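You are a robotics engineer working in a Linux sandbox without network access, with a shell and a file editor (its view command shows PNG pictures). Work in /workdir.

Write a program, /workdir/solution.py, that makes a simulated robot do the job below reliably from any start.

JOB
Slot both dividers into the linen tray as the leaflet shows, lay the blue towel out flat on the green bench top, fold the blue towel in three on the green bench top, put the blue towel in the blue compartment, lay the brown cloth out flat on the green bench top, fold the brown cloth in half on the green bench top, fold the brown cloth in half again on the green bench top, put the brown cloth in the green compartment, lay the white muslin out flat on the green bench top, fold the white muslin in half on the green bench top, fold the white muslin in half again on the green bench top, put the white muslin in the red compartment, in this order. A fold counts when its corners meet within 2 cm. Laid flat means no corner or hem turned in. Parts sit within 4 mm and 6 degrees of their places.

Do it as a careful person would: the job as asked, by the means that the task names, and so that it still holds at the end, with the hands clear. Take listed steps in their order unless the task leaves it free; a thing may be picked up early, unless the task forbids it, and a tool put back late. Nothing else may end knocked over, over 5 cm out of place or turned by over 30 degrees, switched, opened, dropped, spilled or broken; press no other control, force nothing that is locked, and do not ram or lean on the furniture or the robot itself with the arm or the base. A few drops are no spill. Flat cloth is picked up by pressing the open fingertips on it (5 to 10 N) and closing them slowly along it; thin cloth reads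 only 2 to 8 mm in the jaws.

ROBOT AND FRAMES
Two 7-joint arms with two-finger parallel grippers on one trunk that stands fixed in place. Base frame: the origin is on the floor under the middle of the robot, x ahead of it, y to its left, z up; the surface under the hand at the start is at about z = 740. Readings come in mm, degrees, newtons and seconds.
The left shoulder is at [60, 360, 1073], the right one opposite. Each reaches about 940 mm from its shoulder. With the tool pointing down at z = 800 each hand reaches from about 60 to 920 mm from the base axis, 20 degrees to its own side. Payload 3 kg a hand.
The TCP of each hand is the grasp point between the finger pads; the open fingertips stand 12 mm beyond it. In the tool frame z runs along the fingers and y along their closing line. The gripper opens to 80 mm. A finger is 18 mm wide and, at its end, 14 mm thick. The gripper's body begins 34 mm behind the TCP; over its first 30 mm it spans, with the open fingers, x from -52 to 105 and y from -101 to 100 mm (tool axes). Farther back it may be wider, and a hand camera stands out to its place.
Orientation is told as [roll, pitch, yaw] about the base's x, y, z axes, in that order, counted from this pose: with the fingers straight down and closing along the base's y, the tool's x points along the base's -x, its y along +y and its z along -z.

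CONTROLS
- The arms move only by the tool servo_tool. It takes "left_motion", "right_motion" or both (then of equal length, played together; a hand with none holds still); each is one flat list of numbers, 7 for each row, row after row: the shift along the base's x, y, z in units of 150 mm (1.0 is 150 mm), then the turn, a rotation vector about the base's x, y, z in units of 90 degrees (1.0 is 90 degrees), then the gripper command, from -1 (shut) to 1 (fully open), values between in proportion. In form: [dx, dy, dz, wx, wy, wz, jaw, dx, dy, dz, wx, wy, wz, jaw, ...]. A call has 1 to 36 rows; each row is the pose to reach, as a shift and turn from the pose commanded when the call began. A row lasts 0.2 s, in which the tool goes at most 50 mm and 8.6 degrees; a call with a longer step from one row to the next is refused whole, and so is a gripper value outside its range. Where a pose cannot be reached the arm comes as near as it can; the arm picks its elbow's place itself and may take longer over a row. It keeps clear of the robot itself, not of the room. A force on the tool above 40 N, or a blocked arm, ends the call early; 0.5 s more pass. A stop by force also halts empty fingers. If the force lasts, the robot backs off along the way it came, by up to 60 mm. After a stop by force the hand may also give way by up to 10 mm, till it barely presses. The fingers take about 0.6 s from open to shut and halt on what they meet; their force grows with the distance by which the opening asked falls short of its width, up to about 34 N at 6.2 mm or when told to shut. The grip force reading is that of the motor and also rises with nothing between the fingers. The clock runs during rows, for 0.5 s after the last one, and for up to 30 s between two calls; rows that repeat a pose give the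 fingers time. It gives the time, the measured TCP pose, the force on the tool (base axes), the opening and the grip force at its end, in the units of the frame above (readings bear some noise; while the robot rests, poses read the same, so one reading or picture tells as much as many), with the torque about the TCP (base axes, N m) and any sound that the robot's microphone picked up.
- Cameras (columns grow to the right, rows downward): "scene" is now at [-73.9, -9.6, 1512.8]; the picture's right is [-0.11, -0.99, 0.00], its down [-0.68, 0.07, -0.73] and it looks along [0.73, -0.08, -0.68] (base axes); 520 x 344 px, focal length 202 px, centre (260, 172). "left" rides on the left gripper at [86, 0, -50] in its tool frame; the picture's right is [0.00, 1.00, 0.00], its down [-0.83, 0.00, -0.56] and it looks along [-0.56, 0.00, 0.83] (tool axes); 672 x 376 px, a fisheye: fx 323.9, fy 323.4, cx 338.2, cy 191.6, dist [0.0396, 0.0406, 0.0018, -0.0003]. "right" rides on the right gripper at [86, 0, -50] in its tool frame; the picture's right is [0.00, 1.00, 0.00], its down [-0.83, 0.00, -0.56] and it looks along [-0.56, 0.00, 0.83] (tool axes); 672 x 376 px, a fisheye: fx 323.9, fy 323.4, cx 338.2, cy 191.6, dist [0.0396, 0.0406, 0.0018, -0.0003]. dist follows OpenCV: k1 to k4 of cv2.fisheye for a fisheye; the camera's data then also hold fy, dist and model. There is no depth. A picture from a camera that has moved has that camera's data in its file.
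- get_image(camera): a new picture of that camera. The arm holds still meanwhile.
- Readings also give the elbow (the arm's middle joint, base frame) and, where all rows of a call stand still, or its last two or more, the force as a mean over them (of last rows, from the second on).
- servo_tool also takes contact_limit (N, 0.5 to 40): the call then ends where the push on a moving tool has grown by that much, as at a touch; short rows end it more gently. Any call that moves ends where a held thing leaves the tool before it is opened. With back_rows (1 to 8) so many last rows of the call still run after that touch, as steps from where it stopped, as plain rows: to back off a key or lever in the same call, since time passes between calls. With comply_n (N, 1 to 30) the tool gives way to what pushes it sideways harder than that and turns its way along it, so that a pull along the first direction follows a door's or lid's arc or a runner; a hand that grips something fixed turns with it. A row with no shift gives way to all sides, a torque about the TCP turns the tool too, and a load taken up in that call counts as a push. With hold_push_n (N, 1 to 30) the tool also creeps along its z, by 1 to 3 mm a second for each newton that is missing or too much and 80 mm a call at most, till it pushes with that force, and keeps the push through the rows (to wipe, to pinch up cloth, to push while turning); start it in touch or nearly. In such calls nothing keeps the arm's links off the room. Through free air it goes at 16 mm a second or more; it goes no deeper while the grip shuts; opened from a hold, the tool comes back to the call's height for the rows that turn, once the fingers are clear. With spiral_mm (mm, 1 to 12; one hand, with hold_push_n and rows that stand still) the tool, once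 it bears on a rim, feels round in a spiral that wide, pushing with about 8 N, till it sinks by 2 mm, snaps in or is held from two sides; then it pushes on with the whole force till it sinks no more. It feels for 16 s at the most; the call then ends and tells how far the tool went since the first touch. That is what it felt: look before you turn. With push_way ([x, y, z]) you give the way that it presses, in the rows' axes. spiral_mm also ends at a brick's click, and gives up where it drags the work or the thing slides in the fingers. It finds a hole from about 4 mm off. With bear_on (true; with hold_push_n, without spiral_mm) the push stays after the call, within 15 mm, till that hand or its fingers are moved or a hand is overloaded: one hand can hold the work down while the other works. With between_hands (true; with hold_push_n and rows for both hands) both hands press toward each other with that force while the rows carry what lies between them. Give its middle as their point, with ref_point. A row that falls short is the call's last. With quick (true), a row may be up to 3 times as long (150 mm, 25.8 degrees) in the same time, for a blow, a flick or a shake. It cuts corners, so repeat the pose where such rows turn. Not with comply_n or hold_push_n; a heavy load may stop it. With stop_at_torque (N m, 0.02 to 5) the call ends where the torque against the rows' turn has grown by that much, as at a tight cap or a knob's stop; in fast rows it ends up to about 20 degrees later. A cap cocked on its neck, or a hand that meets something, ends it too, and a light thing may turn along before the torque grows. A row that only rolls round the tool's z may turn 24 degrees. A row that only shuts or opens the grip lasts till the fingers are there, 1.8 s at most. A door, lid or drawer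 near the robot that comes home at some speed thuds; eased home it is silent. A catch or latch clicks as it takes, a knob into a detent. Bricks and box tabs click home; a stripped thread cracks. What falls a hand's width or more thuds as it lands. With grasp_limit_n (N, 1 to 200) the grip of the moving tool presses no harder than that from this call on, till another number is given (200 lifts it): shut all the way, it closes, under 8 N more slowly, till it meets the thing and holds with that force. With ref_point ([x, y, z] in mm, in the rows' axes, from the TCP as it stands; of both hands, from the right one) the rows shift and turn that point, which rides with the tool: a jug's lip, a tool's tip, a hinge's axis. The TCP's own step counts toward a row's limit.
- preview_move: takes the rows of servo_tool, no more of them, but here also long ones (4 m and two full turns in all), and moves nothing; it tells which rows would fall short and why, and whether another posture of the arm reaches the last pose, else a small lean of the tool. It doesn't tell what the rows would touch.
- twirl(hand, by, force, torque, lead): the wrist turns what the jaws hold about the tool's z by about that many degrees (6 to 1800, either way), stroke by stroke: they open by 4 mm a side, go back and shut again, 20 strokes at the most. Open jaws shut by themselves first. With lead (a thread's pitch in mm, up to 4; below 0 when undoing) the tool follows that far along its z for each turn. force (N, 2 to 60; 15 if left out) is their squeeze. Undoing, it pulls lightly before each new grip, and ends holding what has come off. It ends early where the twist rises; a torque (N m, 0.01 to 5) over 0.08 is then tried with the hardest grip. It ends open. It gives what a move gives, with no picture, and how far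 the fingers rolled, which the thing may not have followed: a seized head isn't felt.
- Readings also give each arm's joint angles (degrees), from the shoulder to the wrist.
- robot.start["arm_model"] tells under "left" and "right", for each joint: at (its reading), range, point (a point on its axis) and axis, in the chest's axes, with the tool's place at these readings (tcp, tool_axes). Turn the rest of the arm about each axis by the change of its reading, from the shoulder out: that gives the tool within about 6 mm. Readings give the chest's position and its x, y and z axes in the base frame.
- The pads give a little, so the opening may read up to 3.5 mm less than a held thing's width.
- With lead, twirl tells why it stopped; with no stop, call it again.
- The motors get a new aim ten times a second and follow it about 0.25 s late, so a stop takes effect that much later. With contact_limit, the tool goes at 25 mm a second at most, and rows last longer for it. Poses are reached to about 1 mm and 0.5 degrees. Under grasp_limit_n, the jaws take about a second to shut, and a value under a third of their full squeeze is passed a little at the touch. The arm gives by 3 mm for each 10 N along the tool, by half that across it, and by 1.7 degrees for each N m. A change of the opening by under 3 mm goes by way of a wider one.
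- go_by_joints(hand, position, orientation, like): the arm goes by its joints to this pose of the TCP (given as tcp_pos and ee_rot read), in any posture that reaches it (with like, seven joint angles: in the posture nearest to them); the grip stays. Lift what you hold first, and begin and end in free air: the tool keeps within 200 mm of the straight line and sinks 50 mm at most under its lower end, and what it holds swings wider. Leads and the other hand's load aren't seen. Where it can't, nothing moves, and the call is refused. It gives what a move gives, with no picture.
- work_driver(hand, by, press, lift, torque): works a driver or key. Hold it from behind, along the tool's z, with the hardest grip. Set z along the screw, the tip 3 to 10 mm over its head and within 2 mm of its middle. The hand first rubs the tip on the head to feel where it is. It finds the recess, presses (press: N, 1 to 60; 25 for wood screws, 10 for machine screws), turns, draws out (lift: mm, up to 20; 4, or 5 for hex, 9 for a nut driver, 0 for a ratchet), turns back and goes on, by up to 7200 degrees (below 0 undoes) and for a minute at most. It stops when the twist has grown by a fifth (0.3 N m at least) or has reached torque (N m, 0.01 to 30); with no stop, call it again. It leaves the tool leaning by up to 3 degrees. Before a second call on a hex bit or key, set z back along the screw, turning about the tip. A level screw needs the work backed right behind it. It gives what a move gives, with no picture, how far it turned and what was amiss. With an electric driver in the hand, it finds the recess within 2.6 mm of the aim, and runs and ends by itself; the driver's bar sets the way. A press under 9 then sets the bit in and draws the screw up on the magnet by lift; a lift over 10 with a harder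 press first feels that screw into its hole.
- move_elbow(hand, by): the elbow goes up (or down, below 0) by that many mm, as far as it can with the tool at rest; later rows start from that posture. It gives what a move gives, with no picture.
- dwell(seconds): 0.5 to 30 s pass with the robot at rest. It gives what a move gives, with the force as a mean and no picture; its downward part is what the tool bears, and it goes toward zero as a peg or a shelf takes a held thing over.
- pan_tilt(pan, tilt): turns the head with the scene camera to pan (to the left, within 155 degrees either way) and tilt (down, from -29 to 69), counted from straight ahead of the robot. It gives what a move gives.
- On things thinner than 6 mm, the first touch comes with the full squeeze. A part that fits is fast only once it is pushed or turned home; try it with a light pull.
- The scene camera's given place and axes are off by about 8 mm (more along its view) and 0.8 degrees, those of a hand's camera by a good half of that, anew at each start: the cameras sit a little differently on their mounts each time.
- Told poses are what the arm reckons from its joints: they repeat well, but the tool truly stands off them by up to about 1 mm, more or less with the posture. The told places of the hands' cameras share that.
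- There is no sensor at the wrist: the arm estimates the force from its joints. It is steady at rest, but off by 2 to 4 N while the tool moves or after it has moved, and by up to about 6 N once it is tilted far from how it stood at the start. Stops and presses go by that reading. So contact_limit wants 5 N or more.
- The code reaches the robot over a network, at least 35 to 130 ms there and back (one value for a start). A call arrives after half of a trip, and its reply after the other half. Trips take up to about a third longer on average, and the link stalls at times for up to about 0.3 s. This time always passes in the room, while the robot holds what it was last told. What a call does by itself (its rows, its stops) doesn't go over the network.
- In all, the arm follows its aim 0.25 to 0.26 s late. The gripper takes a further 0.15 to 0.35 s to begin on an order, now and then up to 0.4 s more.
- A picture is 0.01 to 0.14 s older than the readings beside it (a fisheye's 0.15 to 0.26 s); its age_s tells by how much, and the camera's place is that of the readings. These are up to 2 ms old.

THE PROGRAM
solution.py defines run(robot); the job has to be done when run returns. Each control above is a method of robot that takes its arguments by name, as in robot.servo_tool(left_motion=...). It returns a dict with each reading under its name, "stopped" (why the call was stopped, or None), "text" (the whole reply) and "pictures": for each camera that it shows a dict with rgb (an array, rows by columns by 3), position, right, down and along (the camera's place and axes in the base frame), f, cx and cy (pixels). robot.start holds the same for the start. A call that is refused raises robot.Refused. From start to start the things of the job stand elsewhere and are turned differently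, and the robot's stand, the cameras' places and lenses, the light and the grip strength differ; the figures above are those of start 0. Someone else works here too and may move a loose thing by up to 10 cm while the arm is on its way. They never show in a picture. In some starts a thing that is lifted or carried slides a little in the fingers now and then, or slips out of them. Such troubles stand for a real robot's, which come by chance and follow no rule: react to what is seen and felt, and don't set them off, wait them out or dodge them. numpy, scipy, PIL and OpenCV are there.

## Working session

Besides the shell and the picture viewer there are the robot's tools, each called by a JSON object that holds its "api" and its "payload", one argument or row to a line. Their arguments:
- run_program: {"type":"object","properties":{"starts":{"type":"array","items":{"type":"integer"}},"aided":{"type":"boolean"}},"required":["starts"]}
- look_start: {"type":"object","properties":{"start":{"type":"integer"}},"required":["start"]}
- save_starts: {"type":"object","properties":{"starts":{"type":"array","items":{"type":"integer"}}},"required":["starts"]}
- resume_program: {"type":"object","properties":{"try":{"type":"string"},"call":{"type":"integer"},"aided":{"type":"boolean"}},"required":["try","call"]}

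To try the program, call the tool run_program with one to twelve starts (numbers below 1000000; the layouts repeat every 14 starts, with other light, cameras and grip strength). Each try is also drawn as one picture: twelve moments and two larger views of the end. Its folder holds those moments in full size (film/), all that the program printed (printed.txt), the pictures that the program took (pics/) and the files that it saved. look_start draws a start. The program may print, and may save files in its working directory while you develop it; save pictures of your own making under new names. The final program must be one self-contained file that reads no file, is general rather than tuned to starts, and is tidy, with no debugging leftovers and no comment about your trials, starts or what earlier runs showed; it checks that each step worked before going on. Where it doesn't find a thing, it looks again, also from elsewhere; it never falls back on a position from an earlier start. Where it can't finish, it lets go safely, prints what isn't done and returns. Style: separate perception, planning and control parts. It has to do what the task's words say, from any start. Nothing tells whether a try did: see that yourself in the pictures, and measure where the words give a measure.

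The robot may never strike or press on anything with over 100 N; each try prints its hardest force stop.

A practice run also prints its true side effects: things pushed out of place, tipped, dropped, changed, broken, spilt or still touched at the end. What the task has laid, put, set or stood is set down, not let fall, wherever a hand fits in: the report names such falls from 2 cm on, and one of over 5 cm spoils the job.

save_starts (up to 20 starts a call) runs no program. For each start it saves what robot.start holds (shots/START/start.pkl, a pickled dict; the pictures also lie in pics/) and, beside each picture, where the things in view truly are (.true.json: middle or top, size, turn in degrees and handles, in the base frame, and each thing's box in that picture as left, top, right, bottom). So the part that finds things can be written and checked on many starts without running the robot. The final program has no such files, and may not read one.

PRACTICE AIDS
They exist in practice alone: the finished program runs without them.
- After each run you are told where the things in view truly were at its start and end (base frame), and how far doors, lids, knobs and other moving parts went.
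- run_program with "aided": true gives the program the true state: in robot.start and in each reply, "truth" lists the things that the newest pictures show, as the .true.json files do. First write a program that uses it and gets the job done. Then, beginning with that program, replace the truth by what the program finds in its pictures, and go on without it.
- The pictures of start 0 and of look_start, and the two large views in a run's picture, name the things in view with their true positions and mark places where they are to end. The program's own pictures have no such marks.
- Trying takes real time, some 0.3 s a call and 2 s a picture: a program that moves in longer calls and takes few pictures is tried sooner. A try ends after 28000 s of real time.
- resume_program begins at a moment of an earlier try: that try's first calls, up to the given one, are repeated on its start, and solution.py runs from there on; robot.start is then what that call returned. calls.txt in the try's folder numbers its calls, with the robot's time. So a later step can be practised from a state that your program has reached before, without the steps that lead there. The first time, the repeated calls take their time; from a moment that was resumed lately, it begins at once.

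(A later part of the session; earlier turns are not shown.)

{"api": "run_program", "payload": {
  "starts": [100,101,102,103,104,105,106,107,108,109,110,111]
}}

```text
start 100: the program ran to its end; ended at 1157 s after 646 calls; force stops 0; side effects: none; picture: runs/036_start100/film.png
truly, at the start (base frame, mm): long divider middle [787.0, -335.0, 761.0], turned -88.0 degrees; short divider middle [913.0, -191.0, 761.0], turned -23.0 degrees; blue towel middle [672.0, -175.0, 756.0], its own corners [[741.0, -86.0, 741.0], [646.0, -120.0, 741.0], [622.0, -197.0, 794.0], [769.0, -284.0, 741.0]], 28% lying open; green bench top top [913.0, -195.0, 740.0], turned -90.0 degrees; blue compartment top [756.0, -666.0, 746.0], turned -90.0 degrees; brown cloth middle [796.0, 91.0, 755.0], its own corners [[876.0, 143.0, 741.0], [755.0, 180.0, 768.0], [690.0, 69.0, 741.0], [893.0, -3.0, 742.0]], 38% lying open; green compartment top [847.0, -483.0, 746.0], turned -90.0 degrees; white muslin middle [714.0, 287.0, 755.0], its own corners [[792.0, 309.0, 741.0], [724.0, 347.0, 749.0], [572.0, 301.0, 741.0], [772.0, 172.0, 741.0]], 40% lying open; red compartment top [664.0, -483.0, 746.0], turned -90.0 degrees
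truly, at the end (base frame, mm): long divider middle [761.0, -580.0, 767.0], turned -90.0 degrees; short divider middle [761.0, -487.0, 767.0], turned 0.0 degrees; blue towel middle [762.0, -671.0, 749.0], its own corners [[622.0, -603.0, 762.0], [910.0, -604.0, 754.0], [911.0, -727.0, 754.0], [621.0, -729.0, 759.0]], 34% lying open; green bench top top [913.0, -195.0, 740.0], turned -90.0 degrees; blue compartment top [762.0, -671.0, 746.0], turned -90.0 degrees; brown cloth middle [850.0, -490.0, 749.0], its own corners [[783.0, -554.0, 747.0], [787.0, -552.0, 754.0], [785.0, -554.0, 753.0], [783.0, -556.0, 749.0]], 26% lying open; green compartment top [852.0, -488.0, 746.0], turned -90.0 degrees; white muslin middle [667.0, -487.0, 749.0], its own corners [[604.0, -554.0, 754.0], [597.0, -547.0, 748.0], [601.0, -555.0, 749.0], [601.0, -539.0, 754.0]], 26% lying open; red compartment top [669.0, -488.0, 746.0], turned -90.0 degrees; linen tray middle [761.0, -580.0, 760.0], turned -90.0 degrees
truly, parts that move: gift box left front ear turns from 90 (shut) to 0 (open) degrees: -0 at the start, -0 to -0 on the way, -0 at the end; gift box left side turns from 90 (shut) to 0 (open) degrees: 0 at the start, 0 to 0 on the way, 0 at the end; gift box left back ear turns from 90 (shut) to 0 (open) degrees: 0 at the start, 0 to 0 on the way, 0 at the end; gift box left lid wing turns from 90 (shut) to 0 (open) degrees: 0 at the start, 0 to 0 on the way, 0 at the end
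   58 s  The long divider sits in its slots.
   96 s  The short divider sits in its slots.
  263 s  The blue towel lies flat.
  302 s  The blue towel is folded to 2 layers.
  355 s  The blue towel is folded to 3 layers.
  425 s  The blue towel lies in its compartment.
  614 s  The brown cloth lies flat.
  670 s  The brown cloth is folded to 2 layers.
  743 s  The brown cloth is folded to 4 layers.
  806 s  The brown cloth lies in its compartment.
  966 s  The white muslin lies flat.
 1023 s  The white muslin is folded to 2 layers.
 1087 s  The white muslin is folded to 4 layers.
 1154 s  The white muslin lies in its compartment.
The dividers are in their slots, and the three cloths lie folded in their compartments.

start 101: the program ran to its end; ended at 1088 s after 609 calls; force stops 0; side effects: none; picture: runs/036_start101/film.png
truly, at the start (base frame, mm): long divider middle [763.0, -334.0, 761.0], turned -87.0 degrees; short divider middle [890.0, -216.0, 761.0], turned 27.0 degrees; blue towel middle [686.0, -165.0, 759.0], its own corners [[763.0, -83.0, 742.0], [663.0, -123.0, 741.0], [628.0, -143.0, 768.0], [775.0, -251.0, 741.0]], 24% lying open; green bench top top [913.0, -195.0, 740.0], turned -90.0 degrees; blue compartment top [756.0, -666.0, 746.0], turned -90.0 degrees; brown cloth middle [796.0, 91.0, 755.0], its own corners [[876.0, 143.0, 741.0], [755.0, 180.0, 768.0], [690.0, 69.0, 741.0], [893.0, -3.0, 742.0]], 38% lying open; green compartment top [847.0, -483.0, 746.0], turned -90.0 degrees; white muslin middle [714.0, 287.0, 755.0], its own corners [[792.0, 309.0, 741.0], [724.0, 347.0, 749.0], [572.0, 301.0, 741.0], [772.0, 172.0, 741.0]], 40% lying open; red compartment top [664.0, -483.0, 746.0], turned -90.0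 degrees
truly, at the end (base frame, mm): long divider middle [760.0, -579.0, 767.0], turned -90.0 degrees; short divider middle [760.0, -486.0, 767.0], turned 0.0 degrees; blue towel middle [757.0, -669.0, 749.0], its own corners [[617.0, -600.0, 759.0], [908.0, -610.0, 753.0], [906.0, -728.0, 751.0], [611.0, -730.0, 750.0]], 35% lying open; green bench top top [913.0, -195.0, 740.0], turned -90.0 degrees; blue compartment top [759.0, -670.0, 746.0], turned -90.0 degrees; brown cloth middle [848.0, -493.0, 749.0], its own corners [[782.0, -560.0, 753.0], [781.0, -556.0, 753.0], [780.0, -555.0, 756.0], [777.0, -551.0, 747.0]], 26% lying open; green compartment top [851.0, -487.0, 746.0], turned -90.0 degrees; white muslin middle [663.0, -488.0, 749.0], its own corners [[595.0, -557.0, 748.0], [606.0, -557.0, 751.0], [605.0, -554.0, 752.0], [598.0, -551.0, 746.0]], 27% lying open; red compartment top [668.0, -487.0, 746.0], turned -90.0 degrees; linen tray middle [759.0, -578.0, 760.0], turned -90.0 degrees
truly, parts that move: gift box left front ear turns from 90 (shut) to 0 (open) degrees: -0 at the start, -0 to -0 on the way, -0 at the end; gift box left side turns from 90 (shut) to 0 (open) degrees: 0 at the start, 0 to 0 on the way, 0 at the end; gift box left back ear turns from 90 (shut) to 0 (open) degrees: 0 at the start, 0 to 0 on the way, 0 at the end; gift box left lid wing turns from 90 (shut) to 0 (open) degrees: 0 at the start, 0 to 0 on the way, 0 at the end
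   58 s  The long divider sits in its slots.
   96 s  The short divider sits in its slots.
  239 s  The blue towel lies flat.
  279 s  The blue towel is folded to 2 layers.
  331 s  The blue towel is folded to 3 layers.
  399 s  The blue towel lies in its compartment.
  533 s  The brown cloth lies flat.
  590 s  The brown cloth is folded to 2 layers.
  664 s  The brown cloth is folded to 4 layers.
  729 s  The brown cloth lies in its compartment.
  890 s  The white muslin lies flat.
  958 s  The white muslin is folded to 2 layers.
 1020 s  The white muslin is folded to 4 layers.
 1085 s  The white muslin lies in its compartment.
The dividers are in their slots, and the three cloths lie folded in their compartments.

start 102: the program ran to its end; ended at 1197 s after 789 calls; force stops 0; side effects: muslin on the floor; picture: runs/036_start102/film.png
truly, at the start (base frame, mm): long divider middle [781.0, -344.0, 761.0], turned -96.0 degrees; short divider middle [909.0, -158.0, 761.0], turned 16.0 degrees; blue towel middle [677.0, -174.0, 758.0], its own corners [[745.0, -74.0, 741.0], [649.0, -130.0, 741.0], [614.0, -191.0, 782.0], [779.0, -253.0, 741.0]], 27% lying open; green bench top top [913.0, -195.0, 740.0], turned -90.0 degrees; blue compartment top [756.0, -666.0, 746.0], turned -90.0 degrees; brown cloth middle [820.0, 72.0, 756.0], its own corners [[867.0, 102.0, 741.0], [813.0, 166.0, 772.0], [714.0, 77.0, 741.0], [894.0, -38.0, 742.0]], 35% lying open; green compartment top [847.0, -483.0, 746.0], turned -90.0 degrees; white muslin middle [707.0, 315.0, 755.0], its own corners [[767.0, 330.0, 741.0], [709.0, 364.0, 742.0], [562.0, 316.0, 741.0], [773.0, 213.0, 741.0]], 40% lying open; red compartment top [664.0, -483.0, 746.0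], turned -90.0 degrees
truly, at the end (base frame, mm): long divider middle [761.0, -579.0, 767.0], turned -90.0 degrees; short divider middle [761.0, -487.0, 767.0], turned 0.0 degrees; blue towel middle [761.0, -668.0, 749.0], its own corners [[907.0, -724.0, 749.0], [612.0, -729.0, 751.0], [620.0, -617.0, 760.0], [912.0, -616.0, 760.0]], 35% lying open; green bench top top [913.0, -195.0, 740.0], turned -90.0 degrees; blue compartment top [761.0, -670.0, 746.0], turned -90.0 degrees; brown cloth middle [852.0, -490.0, 749.0], its own corners [[786.0, -556.0, 748.0], [783.0, -552.0, 748.0], [786.0, -550.0, 747.0], [791.0, -548.0, 761.0]], 27% lying open; green compartment top [852.0, -487.0, 746.0], turned -90.0 degrees; white muslin middle [545.0, -70.0, 8.0], its own corners [[565.0, -159.0, 1.0], [604.0, -137.0, 1.0], [633.0, -118.0, 9.0], [554.0, -148.0, 1.0]], 30% lying open; red compartment top [669.0, -487.0, 746.0], turned -90.0 degrees; linen tray middle [761.0, -579.0, 760.0], turned -90.0 degrees
truly, parts that move: gift box left front ear turns from 90 (shut) to 0 (open) degrees: -0 at the start, -0 to -0 on the way, -0 at the end; gift box left side turns from 90 (shut) to 0 (open) degrees: 0 at the start, 0 to 0 on the way, 0 at the end; gift box left back ear turns from 90 (shut) to 0 (open) degrees: 0 at the start, 0 to 0 on the way, 0 at the end; gift box left lid wing turns from 90 (shut) to 0 (open) degrees: 0 at the start, 0 to 0 on the way, 0 at the end
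   54 s  The long divider sits in its slots.
   90 s  The short divider sits in its slots.
  209 s  The blue towel lies flat.
  262 s  The blue towel is folded to 2 layers.
  310 s  The blue towel is folded to 3 layers.
  376 s  The blue towel lies in its compartment.
  553 s  The brown cloth lies flat.
  607 s  The brown cloth is folded to 2 layers.
  676 s  The brown cloth is folded to 4 layers.
  740 s  The brown cloth lies in its compartment.
  889 s  The white muslin lies flat.
  953 s  The white muslin is folded to 2 layers.
 1024 s  The white muslin is folded to 4 layers.
 1070 s  Trying again: the fingers missed its hem.
 1079 s  Trying again: it is not to be seen on the bench.
 1096 s  Trying again: it is not to be seen on the bench.
 1112 s  Trying again: it is not to be seen on the bench.
 1128 s  Trying again: it is not to be seen on the bench.
 1145 s  Trying again: it is not to be seen on the bench.
 1160 s  Trying again: it is not to be seen on the bench.
 1177 s  Trying again: it is not to be seen on the bench.
Could not lay out, fold and put away the white muslin: it is not to be seen on the bench.
Not done: lay out, fold and put away the white muslin

start 103: the program ran to its end; ended at 699 s after 397 calls; force stops 0; side effects: none; picture: runs/036_start103/film.png
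truly, at the start (base frame, mm): long divider middle [745.0, -336.0, 761.0], turned -88.0 degrees; short divider middle [897.0, -150.0, 761.0], turned -10.0 degrees; blue towel middle [713.0, -184.0, 758.0], its own corners [[783.0, -79.0, 741.0], [674.0, -122.0, 741.0], [659.0, -182.0, 783.0], [770.0, -229.0, 741.0]], 26% lying open; green bench top top [913.0, -195.0, 740.0], turned -90.0 degrees; blue compartment top [756.0, -666.0, 746.0], turned -90.0 degrees; brown cloth middle [768.0, 59.0, 756.0], its own corners [[838.0, 99.0, 741.0], [757.0, 159.0, 766.0], [649.0, 34.0, 741.0], [869.0, -18.0, 742.0]], 36% lying open; green compartment top [847.0, -483.0, 746.0], turned -90.0 degrees; white muslin middle [714.0, 287.0, 755.0], its own corners [[792.0, 309.0, 741.0], [724.0, 347.0, 749.0], [572.0, 301.0, 741.0], [772.0, 172.0, 741.0]], 40% lying open; red compartment top [664.0, -483.0, 746.0], turned -90.0 degrees; linen tray middle [756.0, -575.0, 760.0], turned -90.0 degrees
truly, at the end (base frame, mm): long divider middle [761.0, -577.0, 767.0], turned -90.0 degrees; short divider middle [762.0, -485.0, 767.0], turned 0.0 degrees; blue towel middle [679.0, -75.0, 743.0], its own corners [[855.0, -220.0, 741.0], [850.0, 74.0, 741.0], [604.0, 65.0, 748.0], [597.0, -224.0, 745.0]], 73% lying open; green bench top top [913.0, -195.0, 740.0], turned -90.0 degrees; blue compartment top [761.0, -668.0, 746.0], turned -90.0 degrees; brown cloth middle [890.0, 294.0, 756.0], its own corners [[954.0, 372.0, 742.0], [881.0, 357.0, 777.0], [769.0, 227.0, 741.0], [967.0, 242.0, 745.0]], 31% lying open; green compartment top [853.0, -486.0, 746.0], turned -90.0 degrees; white muslin middle [714.0, 286.0, 755.0], its own corners [[792.0, 309.0, 741.0], [724.0, 347.0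, 749.0], [572.0, 301.0, 741.0], [774.0, 172.0, 741.0]], 41% lying open; red compartment top [670.0, -485.0, 746.0], turned -90.0 degrees; gift box left side middle [623.0, -257.0, 581.0], turned to 0.0 degrees (shut 90.0, open 0.0); gift box left front ear middle [623.0, -359.0, 581.0], turned to -0.0 degrees (shut 90.0, open 0.0); gift box left back ear middle [624.0, -155.0, 581.0], turned to 0.0 degrees (shut 90.0, open 0.0); linen tray middle [761.0, -577.0, 760.0], turned -90.0 degrees; gift box left lid wing middle [634.0, -54.0, 581.0], turned to 0.0 degrees (shut 90.0, open 0.0)
truly, parts that move: gift box left front ear turns from 90 (shut) to 0 (open) degrees: -0 at the start, -0 to -0 on the way, -0 at the end; gift box left side turns from 90 (shut) to 0 (open) degrees: 0 at the start, 0 to 0 on the way, 0 at the end; gift box left back ear turns from 90 (shut) to 0 (open) degrees: 0 at the start, 0 to 0 on the way, 0 at the end; gift box left lid wing turns from 90 (shut) to 0 (open) degrees: 0 at the start, 0 to 0 on the way, 0 at the end
   54 s  The long divider sits in its slots.
   92 s  The short divider sits in its slots.
  338 s  The blue towel lies flat.
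  403 s  Trying again: the fold is not neat.
  655 s  The blue towel lies flat.
  676 s  Trying again: the left hand fell short.
  679 s  Trying again: the left hand fell short.
  683 s  Trying again: a hand fell short on its way.
  686 s  Trying again: a hand fell short on its way.
  689 s  Trying again: a hand fell short on its way.
  691 s  Trying again: a hand fell short on its way.
  694 s  Trying again: a hand fell short on its way.
Could not lay out, fold and put away the blue towel: the right hand fell short.
Not done: lay out, fold and put away the blue towel; lay out, fold and put away the brown cloth; lay out, fold and put away the white muslin

start 104: the program ran to its end; ended at 1229 s after 702 calls; force stops 0; side effects: none; picture: runs/036_start104/film.png
truly, at the start (base frame, mm): long divider middle [764.0, -382.0, 761.0], turned -92.0 degrees; short divider middle [856.0, -245.0, 761.0], turned 2.0 degrees; blue towel middle [674.0, -221.0, 760.0], its own corners [[748.0, -128.0, 741.0], [649.0, -179.0, 741.0], [621.0, -246.0, 788.0], [773.0, -281.0, 741.0]], 25% lying open; green bench top top [913.0, -245.0, 740.0], turned -90.0 degrees; blue compartment top [756.0, -716.0, 746.0], turned -90.0 degrees; brown cloth middle [731.0, 2.0, 755.0], its own corners [[795.0, 43.0, 741.0], [662.0, 82.0, 762.0], [634.0, 1.0, 741.0], [830.0, -86.0, 741.0]], 36% lying open; green compartment top [847.0, -533.0, 746.0], turned -90.0 degrees; white muslin middle [729.0, 286.0, 755.0], its own corners [[780.0, 300.0, 741.0], [715.0, 338.0, 741.0], [590.0, 276.0, 741.0], [794.0, 214.0, 741.0]], 31% lying open; red compartment top [664.0, -533.0, 746.0], turned -90.0 degrees; gift box left side middle [623.0, -307.0, 581.0], turned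 to 0.0 degrees (shut 90.0, open 0.0); gift box left front ear middle [623.0, -409.0, 581.0], turned to -0.0 degrees (shut 90.0, open 0.0)
truly, at the end (base frame, mm): long divider middle [761.0, -630.0, 767.0], turned -90.0 degrees; short divider middle [761.0, -538.0, 767.0], turned 0.0 degrees; blue towel middle [752.0, -715.0, 754.0], its own corners [[611.0, -650.0, 751.0], [903.0, -659.0, 751.0], [885.0, -772.0, 756.0], [620.0, -774.0, 754.0]], 30% lying open; green bench top top [913.0, -245.0, 740.0], turned -90.0 degrees; blue compartment top [761.0, -721.0, 746.0], turned -90.0 degrees; brown cloth middle [850.0, -543.0, 749.0], its own corners [[783.0, -603.0, 755.0], [780.0, -601.0, 748.0], [780.0, -604.0, 749.0], [785.0, -608.0, 750.0]], 26% lying open; green compartment top [853.0, -538.0, 746.0], turned -90.0 degrees; white muslin middle [665.0, -541.0, 749.0], its own corners [[593.0, -600.0, 750.0], [605.0, -607.0, 747.0], [597.0, -607.0, 747.0], [594.0, -602.0, 749.0]], 25% lying open; red compartment top [670.0, -538.0, 746.0], turned -90.0 degrees; linen tray middle [761.0, -629.0, 760.0], turned -90.0 degrees; side plate middle [440.0, 845.0, 830.0], turned 0.0 degrees
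truly, parts that move: gift box left side turns from 90 (shut) to 0 (open) degrees: 0 at the start, 0 to 0 on the way, 0 at the end; gift box left front ear turns from 90 (shut) to 0 (open) degrees: -0 at the start, -0 to -0 on the way, -0 at the end; gift box left back ear turns from 90 (shut) to 0 (open) degrees: 0 at the start, 0 to 0 on the way, 0 at the end; gift box left lid wing turns from 90 (shut) to 0 (open) degrees: 0 at the start, 0 to 0 on the way, 0 at the end
   56 s  The long divider sits in its slots.
   93 s  The short divider sits in its slots.
  223 s  The blue towel lies flat.
  262 s  The blue towel is folded to 2 layers.
  310 s  The blue towel is folded to 3 layers.
  376 s  The blue towel lies in its compartment.
  759 s  The brown cloth lies flat.
  813 s  The brown cloth is folded to 2 layers.
  884 s  The brown cloth is folded to 4 layers.
  945 s  The brown cloth lies in its compartment.
 1042 s  The white muslin lies flat.
 1097 s  The white muslin is folded to 2 layers.
 1165 s  The white muslin is folded to 4 layers.
 1226 s  The white muslin lies in its compartment.
The dividers are in their slots, and the three cloths lie folded in their compartments.

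start 105: the program ran to its end; ended at 127 s after 97 calls; force stops 0; side effects: none; picture: runs/036_start105/film.png
truly, at the start (base frame, mm): long divider middle [721.0, -338.0, 761.0], turned -92.0 degrees; short divider middle [899.0, -173.0, 761.0], turned 18.0 degrees; blue towel middle [694.0, -177.0, 758.0], its own corners [[747.0, -75.0, 741.0], [673.0, -130.0, 741.0], [632.0, -197.0, 789.0], [798.0, -273.0, 741.0]], 28% lying open; green bench top top [913.0, -195.0, 740.0], turned -90.0 degrees; blue compartment top [756.0, -666.0, 746.0], turned -90.0 degrees; brown cloth middle [807.0, 51.0, 755.0], its own corners [[875.0, 88.0, 741.0], [774.0, 151.0, 767.0], [690.0, 49.0, 741.0], [888.0, -59.0, 742.0]], 38% lying open; green compartment top [847.0, -483.0, 746.0], turned -90.0 degrees; white muslin middle [721.0, 315.0, 758.0], its own corners [[797.0, 335.0, 741.0], [732.0, 373.0, 747.0], [614.0, 317.0, 741.0], [781.0, 210.0, 741.0]], 31% lying open; red compartment top [664.0, -483.0, 746.0], turned -90.0 degrees; linen tray middle [756.0, -575.0, 760.0], turned -90.0 degrees; gift box left front ear middle [623.0, -359.0, 581.0], turned to -0.0 degrees (shut 90.0, open 0.0); gift box left side middle [623.0, -257.0, 581.0], turned to 0.0 degrees (shut 90.0, open 0.0)
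truly, at the end (base frame, mm): long divider middle [717.0, -353.0, 751.0], turned 95.0 degrees; short divider middle [899.0, -173.0, 761.0], turned 18.0 degrees; blue towel middle [694.0, -177.0, 758.0], its own corners [[747.0, -75.0, 741.0], [673.0, -130.0, 741.0], [632.0, -197.0, 789.0], [798.0, -273.0, 741.0]], 28% lying open; green bench top top [913.0, -195.0, 740.0], turned -90.0 degrees; blue compartment top [756.0, -667.0, 746.0], turned -90.0 degrees; brown cloth middle [807.0, 51.0, 755.0], its own corners [[875.0, 88.0, 741.0], [774.0, 151.0, 767.0], [690.0, 49.0, 741.0], [888.0, -59.0, 742.0]], 38% lying open; green compartment top [847.0, -484.0, 746.0], turned -90.0 degrees; white muslin middle [721.0, 315.0, 758.0], its own corners [[797.0, 335.0, 741.0], [732.0, 373.0, 747.0], [614.0, 317.0, 741.0], [781.0, 210.0, 741.0]], 31% lying open; red compartment top [664.0, -484.0, 746.0], turned -90.0 degrees; linen tray middle [756.0, -575.0, 760.0], turned -90.0 degrees
truly, parts that move: gift box left front ear turns from 90 (shut) to 0 (open) degrees: -0 at the start, -0 to -0 on the way, -0 at the end; gift box left side turns from 90 (shut) to 0 (open) degrees: 0 at the start, 0 to 0 on the way, 0 at the end; gift box left back ear turns from 90 (shut) to 0 (open) degrees: 0 at the start, 0 to 0 on the way, 0 at the end; gift box left lid wing turns from 90 (shut) to 0 (open) degrees: 0 at the start, 0 to 0 on the way, 0 at the end
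   38 s  Trying again: stopped in row 7 (right hand): the held thing left the tool; the commanded pose is now the measured one.
   53 s  Trying again: the long divider is no longer where it was.
   64 s  Trying again: the long divider is no longer where it was.
   76 s  Trying again: the long divider is no longer where it was.
   88 s  Trying again: the long divider is no longer where it was.
  100 s  Trying again: the long divider is no longer where it was.
  112 s  Trying again: the long divider is no longer where it was.
Could not slot in the long divider: the long divider is no longer where it was.
Not done: slot in the long divider; slot in the short divider; lay out, fold and put away the blue towel; lay out, fold and put away the brown cloth; lay out, fold and put away the white muslin

start 106: the program ran to its end; ended at 1743 s after 986 calls; force stops 0; side effects: none; picture: runs/036_start106/film.png
truly, at the start (base frame, mm): long divider middle [761.0, -332.0, 761.0], turned -88.0 degrees; short divider middle [917.0, -175.0, 761.0], turned 28.0 degrees; blue towel middle [694.0, -177.0, 758.0], its own corners [[747.0, -75.0, 741.0], [673.0, -130.0, 741.0], [632.0, -197.0, 789.0], [798.0, -273.0, 741.0]], 28% lying open; green bench top top [913.0, -195.0, 740.0], turned -90.0 degrees; blue compartment top [756.0, -666.0, 746.0], turned -90.0 degrees; brown cloth middle [776.0, 62.0, 757.0], its own corners [[840.0, 96.0, 741.0], [747.0, 164.0, 768.0], [677.0, 61.0, 745.0], [831.0, -22.0, 741.0]], 34% lying open; green compartment top [847.0, -483.0, 746.0], turned -90.0 degrees; white muslin middle [748.0, 314.0, 758.0], its own corners [[812.0, 323.0, 741.0], [754.0, 369.0, 742.0], [640.0, 316.0, 742.0], [814.0, 223.0, 741.0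]], 30% lying open; red compartment top [664.0, -483.0, 746.0], turned -90.0 degrees
truly, at the end (base frame, mm): long divider middle [760.0, -579.0, 767.0], turned -90.0 degrees; short divider middle [760.0, -486.0, 767.0], turned 0.0 degrees; blue towel middle [756.0, -670.0, 750.0], its own corners [[902.0, -599.0, 758.0], [667.0, -692.0, 751.0], [608.0, -720.0, 749.0], [901.0, -735.0, 749.0]], 35% lying open; green bench top top [913.0, -195.0, 740.0], turned -90.0 degrees; blue compartment top [760.0, -670.0, 746.0], turned -90.0 degrees; brown cloth middle [852.0, -490.0, 750.0], its own corners [[784.0, -557.0, 750.0], [780.0, -545.0, 747.0], [782.0, -548.0, 747.0], [786.0, -550.0, 757.0]], 26% lying open; green compartment top [851.0, -487.0, 746.0], turned -90.0 degrees; white muslin middle [666.0, -487.0, 749.0], its own corners [[599.0, -552.0, 748.0], [598.0, -551.0, 747.0], [605.0, -550.0, 749.0], [598.0, -544.0, 751.0]], 27% lying open; red compartment top [668.0, -486.0, 746.0], turned -90.0 degrees; linen tray middle [760.0, -578.0, 760.0], turned -90.0 degrees
truly, parts that move: gift box left front ear turns from 90 (shut) to 0 (open) degrees: -0 at the start, -0 to -0 on the way, -0 at the end; gift box left side turns from 90 (shut) to 0 (open) degrees: 0 at the start, 0 to 0 on the way, 0 at the end; gift box left back ear turns from 90 (shut) to 0 (open) degrees: 0 at the start, 0 to 0 on the way, 0 at the end; gift box left lid wing turns from 90 (shut) to 0 (open) degrees: 0 at the start, 0 to 0 on the way, 0 at the end
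   54 s  The long divider sits in its slots.
   91 s  The short divider sits in its slots.
  434 s  The blue towel lies flat.
  502 s  Trying again: the fold is not neat.
  827 s  The blue towel lies flat.
  854 s  Trying again: the fingers missed its hem.
  917 s  The blue towel is folded to 2 layers.
  976 s  The blue towel is folded to 3 layers.
 1043 s  The blue towel lies in its compartment.
 1170 s  The brown cloth lies flat.
 1225 s  The brown cloth is folded to 2 layers.
 1295 s  The brown cloth is folded to 4 layers.
 1357 s  The brown cloth lies in its compartment.
 1539 s  The white muslin lies flat.
 1603 s  The white muslin is folded to 2 layers.
 1676 s  The white muslin is folded to 4 layers.
 1740 s  The white muslin lies in its compartment.
The dividers are in their slots, and the three cloths lie folded in their compartments.

start 107: the program ran to its end; ended at 1590 s after 916 calls; force stops 1, the hardest at 40 N; side effects: none; picture: runs/036_start107/film.png
truly, at the start (base frame, mm): long divider middle [749.0, -235.0, 761.0], turned -92.0 degrees; short divider middle [856.0, -101.0, 761.0], turned -23.0 degrees; blue towel middle [726.0, -78.0, 758.0], its own corners [[799.0, 28.0, 749.0], [699.0, -31.0, 741.0], [679.0, -116.0, 788.0], [784.0, -156.0, 741.0]], 29% lying open; green bench top top [913.0, -95.0, 740.0], turned -90.0 degrees; blue compartment top [756.0, -566.0, 746.0], turned -90.0 degrees; brown cloth middle [770.0, 180.0, 758.0], its own corners [[854.0, 245.0, 745.0], [758.0, 256.0, 773.0], [723.0, 196.0, 741.0], [852.0, 79.0, 741.0]], 31% lying open; green compartment top [847.0, -383.0, 746.0], turned -90.0 degrees; white muslin middle [719.0, 424.0, 755.0], its own corners [[772.0, 436.0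, 741.0], [704.0, 466.0, 752.0], [572.0, 409.0, 744.0], [797.0, 357.0, 741.0]], 37% lying open; red compartment top [664.0, -383.0, 746.0], turned -90.0 degrees
truly, at the end (base frame, mm): long divider middle [762.0, -477.0, 767.0], turned -90.0 degrees; short divider middle [762.0, -385.0, 767.0], turned 0.0 degrees; blue towel middle [761.0, -570.0, 749.0], its own corners [[906.0, -637.0, 749.0], [613.0, -623.0, 753.0], [618.0, -504.0, 760.0], [910.0, -524.0, 757.0]], 34% lying open; green bench top top [913.0, -95.0, 740.0], turned -90.0 degrees; blue compartment top [762.0, -568.0, 746.0], turned -90.0 degrees; brown cloth middle [850.0, -388.0, 751.0], its own corners [[777.0, -444.0, 747.0], [791.0, -452.0, 750.0], [792.0, -453.0, 750.0], [789.0, -454.0, 753.0]], 27% lying open; green compartment top [853.0, -385.0, 746.0], turned -90.0 degrees; white muslin middle [667.0, -394.0, 753.0], its own corners [[605.0, -448.0, 756.0], [605.0, -449.0, 755.0], [605.0, -450.0, 747.0], [603.0, -433.0, 747.0]], 21% lying open; red compartment top [670.0, -385.0, 746.0], turned -90.0 degrees; linen tray middle [762.0, -476.0, 760.0], turned -90.0 degrees
truly, parts that move: gift box left front ear turns from 90 (shut) to 0 (open) degrees: -0 at the start, -0 to -0 on the way, -0 at the end; gift box left side turns from 90 (shut) to 0 (open) degrees: 0 at the start, 0 to 0 on the way, 0 at the end; gift box left back ear turns from 90 (shut) to 0 (open) degrees: 0 at the start, 0 to 0 on the way, 0 at the end; gift box left lid wing turns from 90 (shut) to 0 (open) degrees: 0 at the start, 0 to 0 on the way, 0 at the end
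   54 s  The long divider sits in its slots.
   91 s  The short divider sits in its slots.
  215 s  The blue towel lies flat.
  268 s  The blue towel is folded to 2 layers.
  317 s  The blue towel is folded to 3 layers.
  382 s  The blue towel lies in its compartment.
  751 s  The brown cloth lies flat.
  803 s  The brown cloth is folded to 2 layers.
  873 s  The brown cloth is folded to 4 layers.
  932 s  The brown cloth lies in its compartment.
 1086 s  The white muslin lies flat.
 1158 s  Trying again: the fold is not neat.
 1407 s  The white muslin lies flat.
 1460 s  The white muslin is folded to 2 layers.
 1528 s  The white muslin is folded to 4 layers.
 1587 s  The white muslin lies in its compartment.
The dividers are in their slots, and the three cloths lie folded in their compartments.

start 108: the program ran to its end; ended at 1293 s after 755 calls; force stops 0; side effects: none; picture: runs/036_start108/film.png
truly, at the start (base frame, mm): long divider middle [739.0, -344.0, 761.0], turned -87.0 degrees; short divider middle [907.0, -209.0, 761.0], turned 9.0 degrees; blue towel middle [645.0, -164.0, 758.0], its own corners [[707.0, -63.0, 742.0], [617.0, -109.0, 741.0], [588.0, -194.0, 785.0], [688.0, -234.0, 741.0]], 26% lying open; green bench top top [913.0, -195.0, 740.0], turned -90.0 degrees; blue compartment top [756.0, -666.0, 746.0], turned -90.0 degrees; brown cloth middle [732.0, 77.0, 756.0], its own corners [[802.0, 107.0, 741.0], [715.0, 141.0, 772.0], [626.0, 65.0, 741.0], [825.0, -15.0, 742.0]], 34% lying open; green compartment top [847.0, -483.0, 746.0], turned -90.0 degrees; white muslin middle [708.0, 318.0, 756.0], its own corners [[767.0, 334.0, 741.0], [712.0, 359.0, 741.0], [592.0, 333.0, 742.0], [772.0, 222.0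, 741.0]], 33% lying open; red compartment top [664.0, -483.0, 746.0], turned -90.0 degrees; linen tray middle [756.0, -575.0, 760.0], turned -90.0 degrees; gift box left front ear middle [623.0, -359.0, 581.0], turned to -0.0 degrees (shut 90.0, open 0.0); gift box left side middle [623.0, -257.0, 581.0], turned to 0.0 degrees (shut 90.0, open 0.0)
truly, at the end (base frame, mm): long divider middle [761.0, -580.0, 767.0], turned -90.0 degrees; short divider middle [761.0, -487.0, 767.0], turned 0.0 degrees; blue towel middle [760.0, -674.0, 749.0], its own corners [[910.0, -735.0, 750.0], [614.0, -738.0, 749.0], [613.0, -607.0, 761.0], [908.0, -609.0, 757.0]], 34% lying open; green bench top top [913.0, -195.0, 740.0], turned -90.0 degrees; blue compartment top [762.0, -671.0, 746.0], turned -90.0 degrees; brown cloth middle [846.0, -488.0, 750.0], its own corners [[786.0, -558.0, 755.0], [786.0, -545.0, 753.0], [776.0, -551.0, 747.0], [784.0, -550.0, 750.0]], 27% lying open; green compartment top [852.0, -487.0, 746.0], turned -90.0 degrees; white muslin middle [665.0, -492.0, 753.0], its own corners [[600.0, -548.0, 752.0], [599.0, -554.0, 747.0], [602.0, -550.0, 747.0], [604.0, -551.0, 747.0]], 23% lying open; red compartment top [669.0, -488.0, 746.0], turned -90.0 degrees; linen tray middle [761.0, -579.0, 760.0], turned -90.0 degrees
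truly, parts that move: gift box left front ear turns from 90 (shut) to 0 (open) degrees: -0 at the start, -0 to -0 on the way, -0 at the end; gift box left side turns from 90 (shut) to 0 (open) degrees: 0 at the start, 0 to 0 on the way, 0 at the end; gift box left back ear turns from 90 (shut) to 0 (open) degrees: 0 at the start, 0 to 0 on the way, 0 at the end; gift box left lid wing turns from 90 (shut) to 0 (open) degrees: 0 at the start, 0 to 0 on the way, 0 at the end
   53 s  The long divider sits in its slots.
   90 s  The short divider sits in its slots.
  205 s  The blue towel lies flat.
  274 s  The blue towel is folded to 2 layers.
  324 s  The blue towel is folded to 3 layers.
  389 s  The blue towel lies in its compartment.
  598 s  The brown cloth lies flat.
  653 s  The brown cloth is folded to 2 layers.
  726 s  The brown cloth is folded to 4 layers.
  790 s  The brown cloth lies in its compartment.
 1101 s  The white muslin lies flat.
 1157 s  The white muslin is folded to 2 layers.
 1228 s  The white muslin is folded to 4 layers.
 1290 s  The white muslin lies in its compartment.
The dividers are in their slots, and the three cloths lie folded in their compartments.

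start 109: the program ran to its end; ended at 861 s after 584 calls; force stops 12, the hardest at 40 N; side effects: blue towel on the floor; picture: runs/036_start109/film.png
truly, at the start (base frame, mm): long divider middle [726.0, -336.0, 761.0], turned -88.0 degrees; short divider middle [876.0, -176.0, 761.0], turned 29.0 degrees; blue towel middle [744.0, -174.0, 757.0], its own corners [[817.0, -67.0, 741.0], [725.0, -119.0, 741.0], [573.0, -269.0, 741.0], [795.0, -251.0, 742.0]], 34% lying open; green bench top top [913.0, -195.0, 740.0], turned -90.0 degrees; blue compartment top [756.0, -666.0, 746.0], turned -90.0 degrees; brown cloth middle [764.0, 56.0, 755.0], its own corners [[844.0, 109.0, 741.0], [736.0, 132.0, 775.0], [661.0, 43.0, 746.0], [866.0, -31.0, 742.0]], 39% lying open; green compartment top [847.0, -483.0, 746.0], turned -90.0 degrees; white muslin middle [692.0, 319.0, 755.0], its own corners [[760.0, 345.0, 741.0], [692.0, 378.0, 749.0], [543.0, 315.0, 742.0], [753.0, 225.0, 741.0]], 39% lying open; red compartment top [664.0, -483.0, 746.0], turned -90.0 degrees; linen tray middle [756.0, -575.0, 760.0], turned -90.0 degrees
truly, at the end (base frame, mm): long divider middle [835.0, -583.0, 767.0], turned -85.0 degrees; short divider middle [828.0, -492.0, 767.0], turned 4.0 degrees; blue towel middle [462.0, 6.0, 9.0], its own corners [[511.0, 240.0, 3.0], [482.0, -20.0, 1.0], [351.0, -211.0, 11.0], [547.0, -72.0, 10.0]], 40% lying open; green bench top top [913.0, -195.0, 740.0], turned -90.0 degrees; blue compartment top [843.0, -675.0, 746.0], turned -85.0 degrees; brown cloth middle [888.0, 306.0, 755.0], its own corners [[951.0, 397.0, 741.0], [903.0, 396.0, 771.0], [752.0, 221.0, 741.0], [959.0, 277.0, 745.0]], 42%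 lying open; green compartment top [919.0, -485.0, 746.0], turned -85.0 degrees; white muslin middle [692.0, 319.0, 754.0], its own corners [[760.0, 345.0, 741.0], [692.0, 378.0, 749.0], [543.0, 315.0, 742.0], [754.0, 226.0, 741.0]], 40% lying open; red compartment top [737.0, -500.0, 746.0], turned -85.0 degrees
truly, parts that move: gift box left front ear turns from 90 (shut) to 0 (open) degrees: -0 at the start, -0 to -0 on the way, -0 at the end; gift box left side turns from 90 (shut) to 0 (open) degrees: 0 at the start, 0 to 0 on the way, 0 at the end; gift box left back ear turns from 90 (shut) to 0 (open) degrees: 0 at the start, 0 to 0 on the way, 0 at the end; gift box left lid wing turns from 90 (shut) to 0 (open) degrees: 0 at the start, 0 to 0 on the way, 0 at the end
   55 s  The long divider sits in its slots.
   92 s  The short divider sits in its slots.
  335 s  The blue towel lies flat.
  413 s  Trying again: the fold is not neat.
  524 s  Trying again: it is not to be seen on the bench.
  578 s  Trying again: it is not to be seen on the bench.
  639 s  Trying again: stopped in row 3 (right hand): the held thing left the tool; the commanded pose is now the measured one.
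  681 s  Trying again: it is not to be seen on the bench.
  738 s  Trying again: it is not to be seen on the bench.
  792 s  Trying again: it is not to be seen on the bench.
Could not lay out, fold and put away the blue towel: it is not to be seen on the bench.
Not done: lay out, fold and put away the blue towel; lay out, fold and put away the brown cloth; lay out, fold and put away the white muslin

start 110: the program ran to its end; ended at 1360 s after 856 calls; force stops 0; side effects: muslin on the floor; picture: runs/036_start110/film.png
truly, at the start (base frame, mm): long divider middle [807.0, -381.0, 761.0], turned -91.0 degrees; short divider middle [849.0, -270.0, 761.0], turned -26.0 degrees; blue towel middle [694.0, -227.0, 758.0], its own corners [[747.0, -125.0, 741.0], [673.0, -180.0, 741.0], [632.0, -247.0, 789.0], [798.0, -323.0, 741.0]], 28% lying open; green bench top top [913.0, -245.0, 740.0], turned -90.0 degrees; blue compartment top [756.0, -716.0, 746.0], turned -90.0 degrees; brown cloth middle [752.0, 8.0, 756.0], its own corners [[818.0, 45.0, 741.0], [727.0, 67.0, 776.0], [666.0, 28.0, 746.0], [854.0, -69.0, 741.0]], 33% lying open; green compartment top [847.0, -533.0, 746.0], turned -90.0 degrees; white muslin middle [714.0, 237.0, 755.0], its own corners [[792.0, 259.0, 741.0], [724.0, 297.0, 749.0], [572.0, 251.0, 741.0], [772.0, 122.0, 741.0]], 40% lying open; red compartment top [664.0, -533.0, 746.0], turned -90.0 degrees
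truly, at the end (base frame, mm): long divider middle [777.0, -628.0, 767.0], turned -90.0 degrees; short divider middle [776.0, -535.0, 767.0], turned 0.0 degrees; blue towel middle [773.0, -712.0, 751.0], its own corners [[629.0, -654.0, 756.0], [925.0, -661.0, 752.0], [920.0, -763.0, 748.0], [643.0, -774.0, 755.0]], 33% lying open; green bench top top [913.0, -245.0, 740.0], turned -90.0 degrees; blue compartment top [778.0, -719.0, 746.0], turned -90.0 degrees; brown cloth middle [867.0, -534.0, 749.0], its own corners [[799.0, -602.0, 747.0], [797.0, -589.0, 748.0], [799.0, -590.0, 747.0], [800.0, -592.0, 749.0]], 26% lying open; green compartment top [868.0, -535.0, 746.0], turned -90.0 degrees; white muslin middle [450.0, -95.0, 13.0], its own corners [[426.0, -186.0, 1.0], [442.0, -180.0, 1.0], [454.0, -10.0, 16.0], [467.0, -95.0, 44.0]], 23% lying open; red compartment top [685.0, -536.0, 746.0], turned -90.0 degrees; linen tray middle [777.0, -627.0, 760.0], turned -90.0 degrees
truly, parts that move: gift box left front ear turns from 90 (shut) to 0 (open) degrees: -0 at the start, -0 to -0 on the way, -0 at the end; gift box left side turns from 90 (shut) to 0 (open) degrees: 0 at the start, 0 to 0 on the way, 0 at the end; gift box left back ear turns from 90 (shut) to 0 (open) degrees: 0 at the start, 0 to 0 on the way, 0 at the end; gift box left lid wing turns from 90 (shut) to 0 (open) degrees: 0 at the start, 0 to 0 on the way, 0 at the end
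   54 s  Trying again: the long divider did not find its slots.
   95 s  Trying again: the long divider did not find its slots.
  139 s  The long divider sits in its slots.
  177 s  The short divider sits in its slots.
  305 s  The blue towel lies flat.
  346 s  The blue towel is folded to 2 layers.
  397 s  The blue towel is folded to 3 layers.
  465 s  The blue towel lies in its compartment.
  630 s  The brown cloth lies flat.
  689 s  The brown cloth is folded to 2 layers.
  776 s  The brown cloth is folded to 4 layers.
  842 s  The brown cloth lies in its compartment.
  994 s  The white muslin lies flat.
 1062 s  The white muslin is folded to 2 layers.
 1135 s  The white muslin is folded to 4 layers.
 1185 s  Trying again: the fingers missed its hem.
 1222 s  Trying again: the fingers missed its hem.
 1232 s  Trying again: it is not to be seen on the bench.
 1250 s  Trying again: it is not to be seen on the bench.
 1268 s  Trying again: it is not to be seen on the bench.
 1285 s  Trying again: it is not to be seen on the bench.
 1303 s  Trying again: it is not to be seen on the bench.
 1321 s  Trying again: it is not to be seen on the bench.
 1339 s  Trying again: it is not to be seen on the bench.
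Could not lay out, fold and put away the white muslin: it is not to be seen on the bench.
Not done: lay out, fold and put away the white muslin

start 111: the program ran to its end; ended at 182 s after 129 calls; force stops 0; side effects: none; picture: runs/036_start111/film.png
truly, at the start (base frame, mm): long divider middle [759.0, -340.0, 761.0], turned -85.0 degrees; short divider middle [911.0, -213.0, 761.0], turned -35.0 degrees; blue towel middle [726.0, -179.0, 758.0], its own corners [[792.0, -81.0, 741.0], [708.0, -140.0, 741.0], [675.0, -220.0, 782.0], [823.0, -264.0, 741.0]], 27% lying open; green bench top top [913.0, -195.0, 740.0], turned -90.0 degrees; blue compartment top [756.0, -666.0, 746.0], turned -90.0 degrees; brown cloth middle [828.0, 57.0, 759.0], its own corners [[885.0, 78.0, 741.0], [799.0, 153.0, 768.0], [730.0, 59.0, 741.0], [874.0, -14.0, 742.0]], 31% lying open; green compartment top [847.0, -483.0, 746.0], turned -90.0 degrees; white muslin middle [729.0, 310.0, 756.0], its own corners [[788.0, 328.0, 741.0], [724.0, 387.0, 741.0], [583.0, 308.0, 742.0], [798.0, 219.0, 741.0]], 38% lying open; red compartment top [664.0, -483.0, 746.0], turned -90.0 degrees
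truly, at the end (base frame, mm): long divider middle [759.0, -576.0, 767.0], turned -90.0 degrees; short divider middle [929.0, -253.0, 745.0], turned 1.0 degrees; blue towel middle [726.0, -179.0, 758.0], its own corners [[792.0, -81.0, 741.0], [708.0, -140.0, 741.0], [675.0, -220.0, 782.0], [823.0, -264.0, 741.0]], 27% lying open; green bench top top [913.0, -195.0, 740.0], turned -90.0 degrees; blue compartment top [760.0, -667.0, 746.0], turned -90.0 degrees; brown cloth middle [828.0, 57.0, 759.0], its own corners [[885.0, 78.0, 741.0], [799.0, 153.0, 768.0], [730.0, 59.0, 741.0], [874.0, -14.0, 742.0]], 31% lying open; green compartment top [852.0, -485.0, 746.0], turned -90.0 degrees; white muslin middle [729.0, 310.0, 756.0], its own corners [[788.0, 328.0, 741.0], [724.0, 387.0, 741.0], [583.0, 308.0, 742.0], [798.0, 219.0, 741.0]], 38% lying open; red compartment top [669.0, -484.0, 746.0], turned -90.0 degrees; linen tray middle [760.0, -576.0, 760.0], turned -90.0 degrees
truly, parts that move: gift box left front ear turns from 90 (shut) to 0 (open) degrees: -0 at the start, -0 to -0 on the way, -0 at the end; gift box left side turns from 90 (shut) to 0 (open) degrees: 0 at the start, 0 to 0 on the way, 0 at the end; gift box left back ear turns from 90 (shut) to 0 (open) degrees: 0 at the start, 0 to 0 on the way, 0 at the end; gift box left lid wing turns from 90 (shut) to 0 (open) degrees: 0 at the start, 0 to 0 on the way, 0 at the end
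   56 s  The long divider sits in its slots.
   74 s  Trying again: stopped in row 8 (right hand): the held thing left the tool; the commanded pose is now the measured one.
   88 s  Trying again: the short divider is no longer where it was.
  103 s  Trying again: the short divider is no longer where it was.
  118 s  Trying again: the short divider is no longer where it was.
  132 s  Trying again: the short divider is no longer where it was.
  147 s  Trying again: the short divider is no longer where it was.
  162 s  Trying again: the short divider is no longer where it was.
Could not slot in the short divider: the short divider is no longer where it was.
Not done: slot in the short divider; lay out, fold and put away the blue towel; lay out, fold and put away the brown cloth; lay out, fold and put away the white muslin
```

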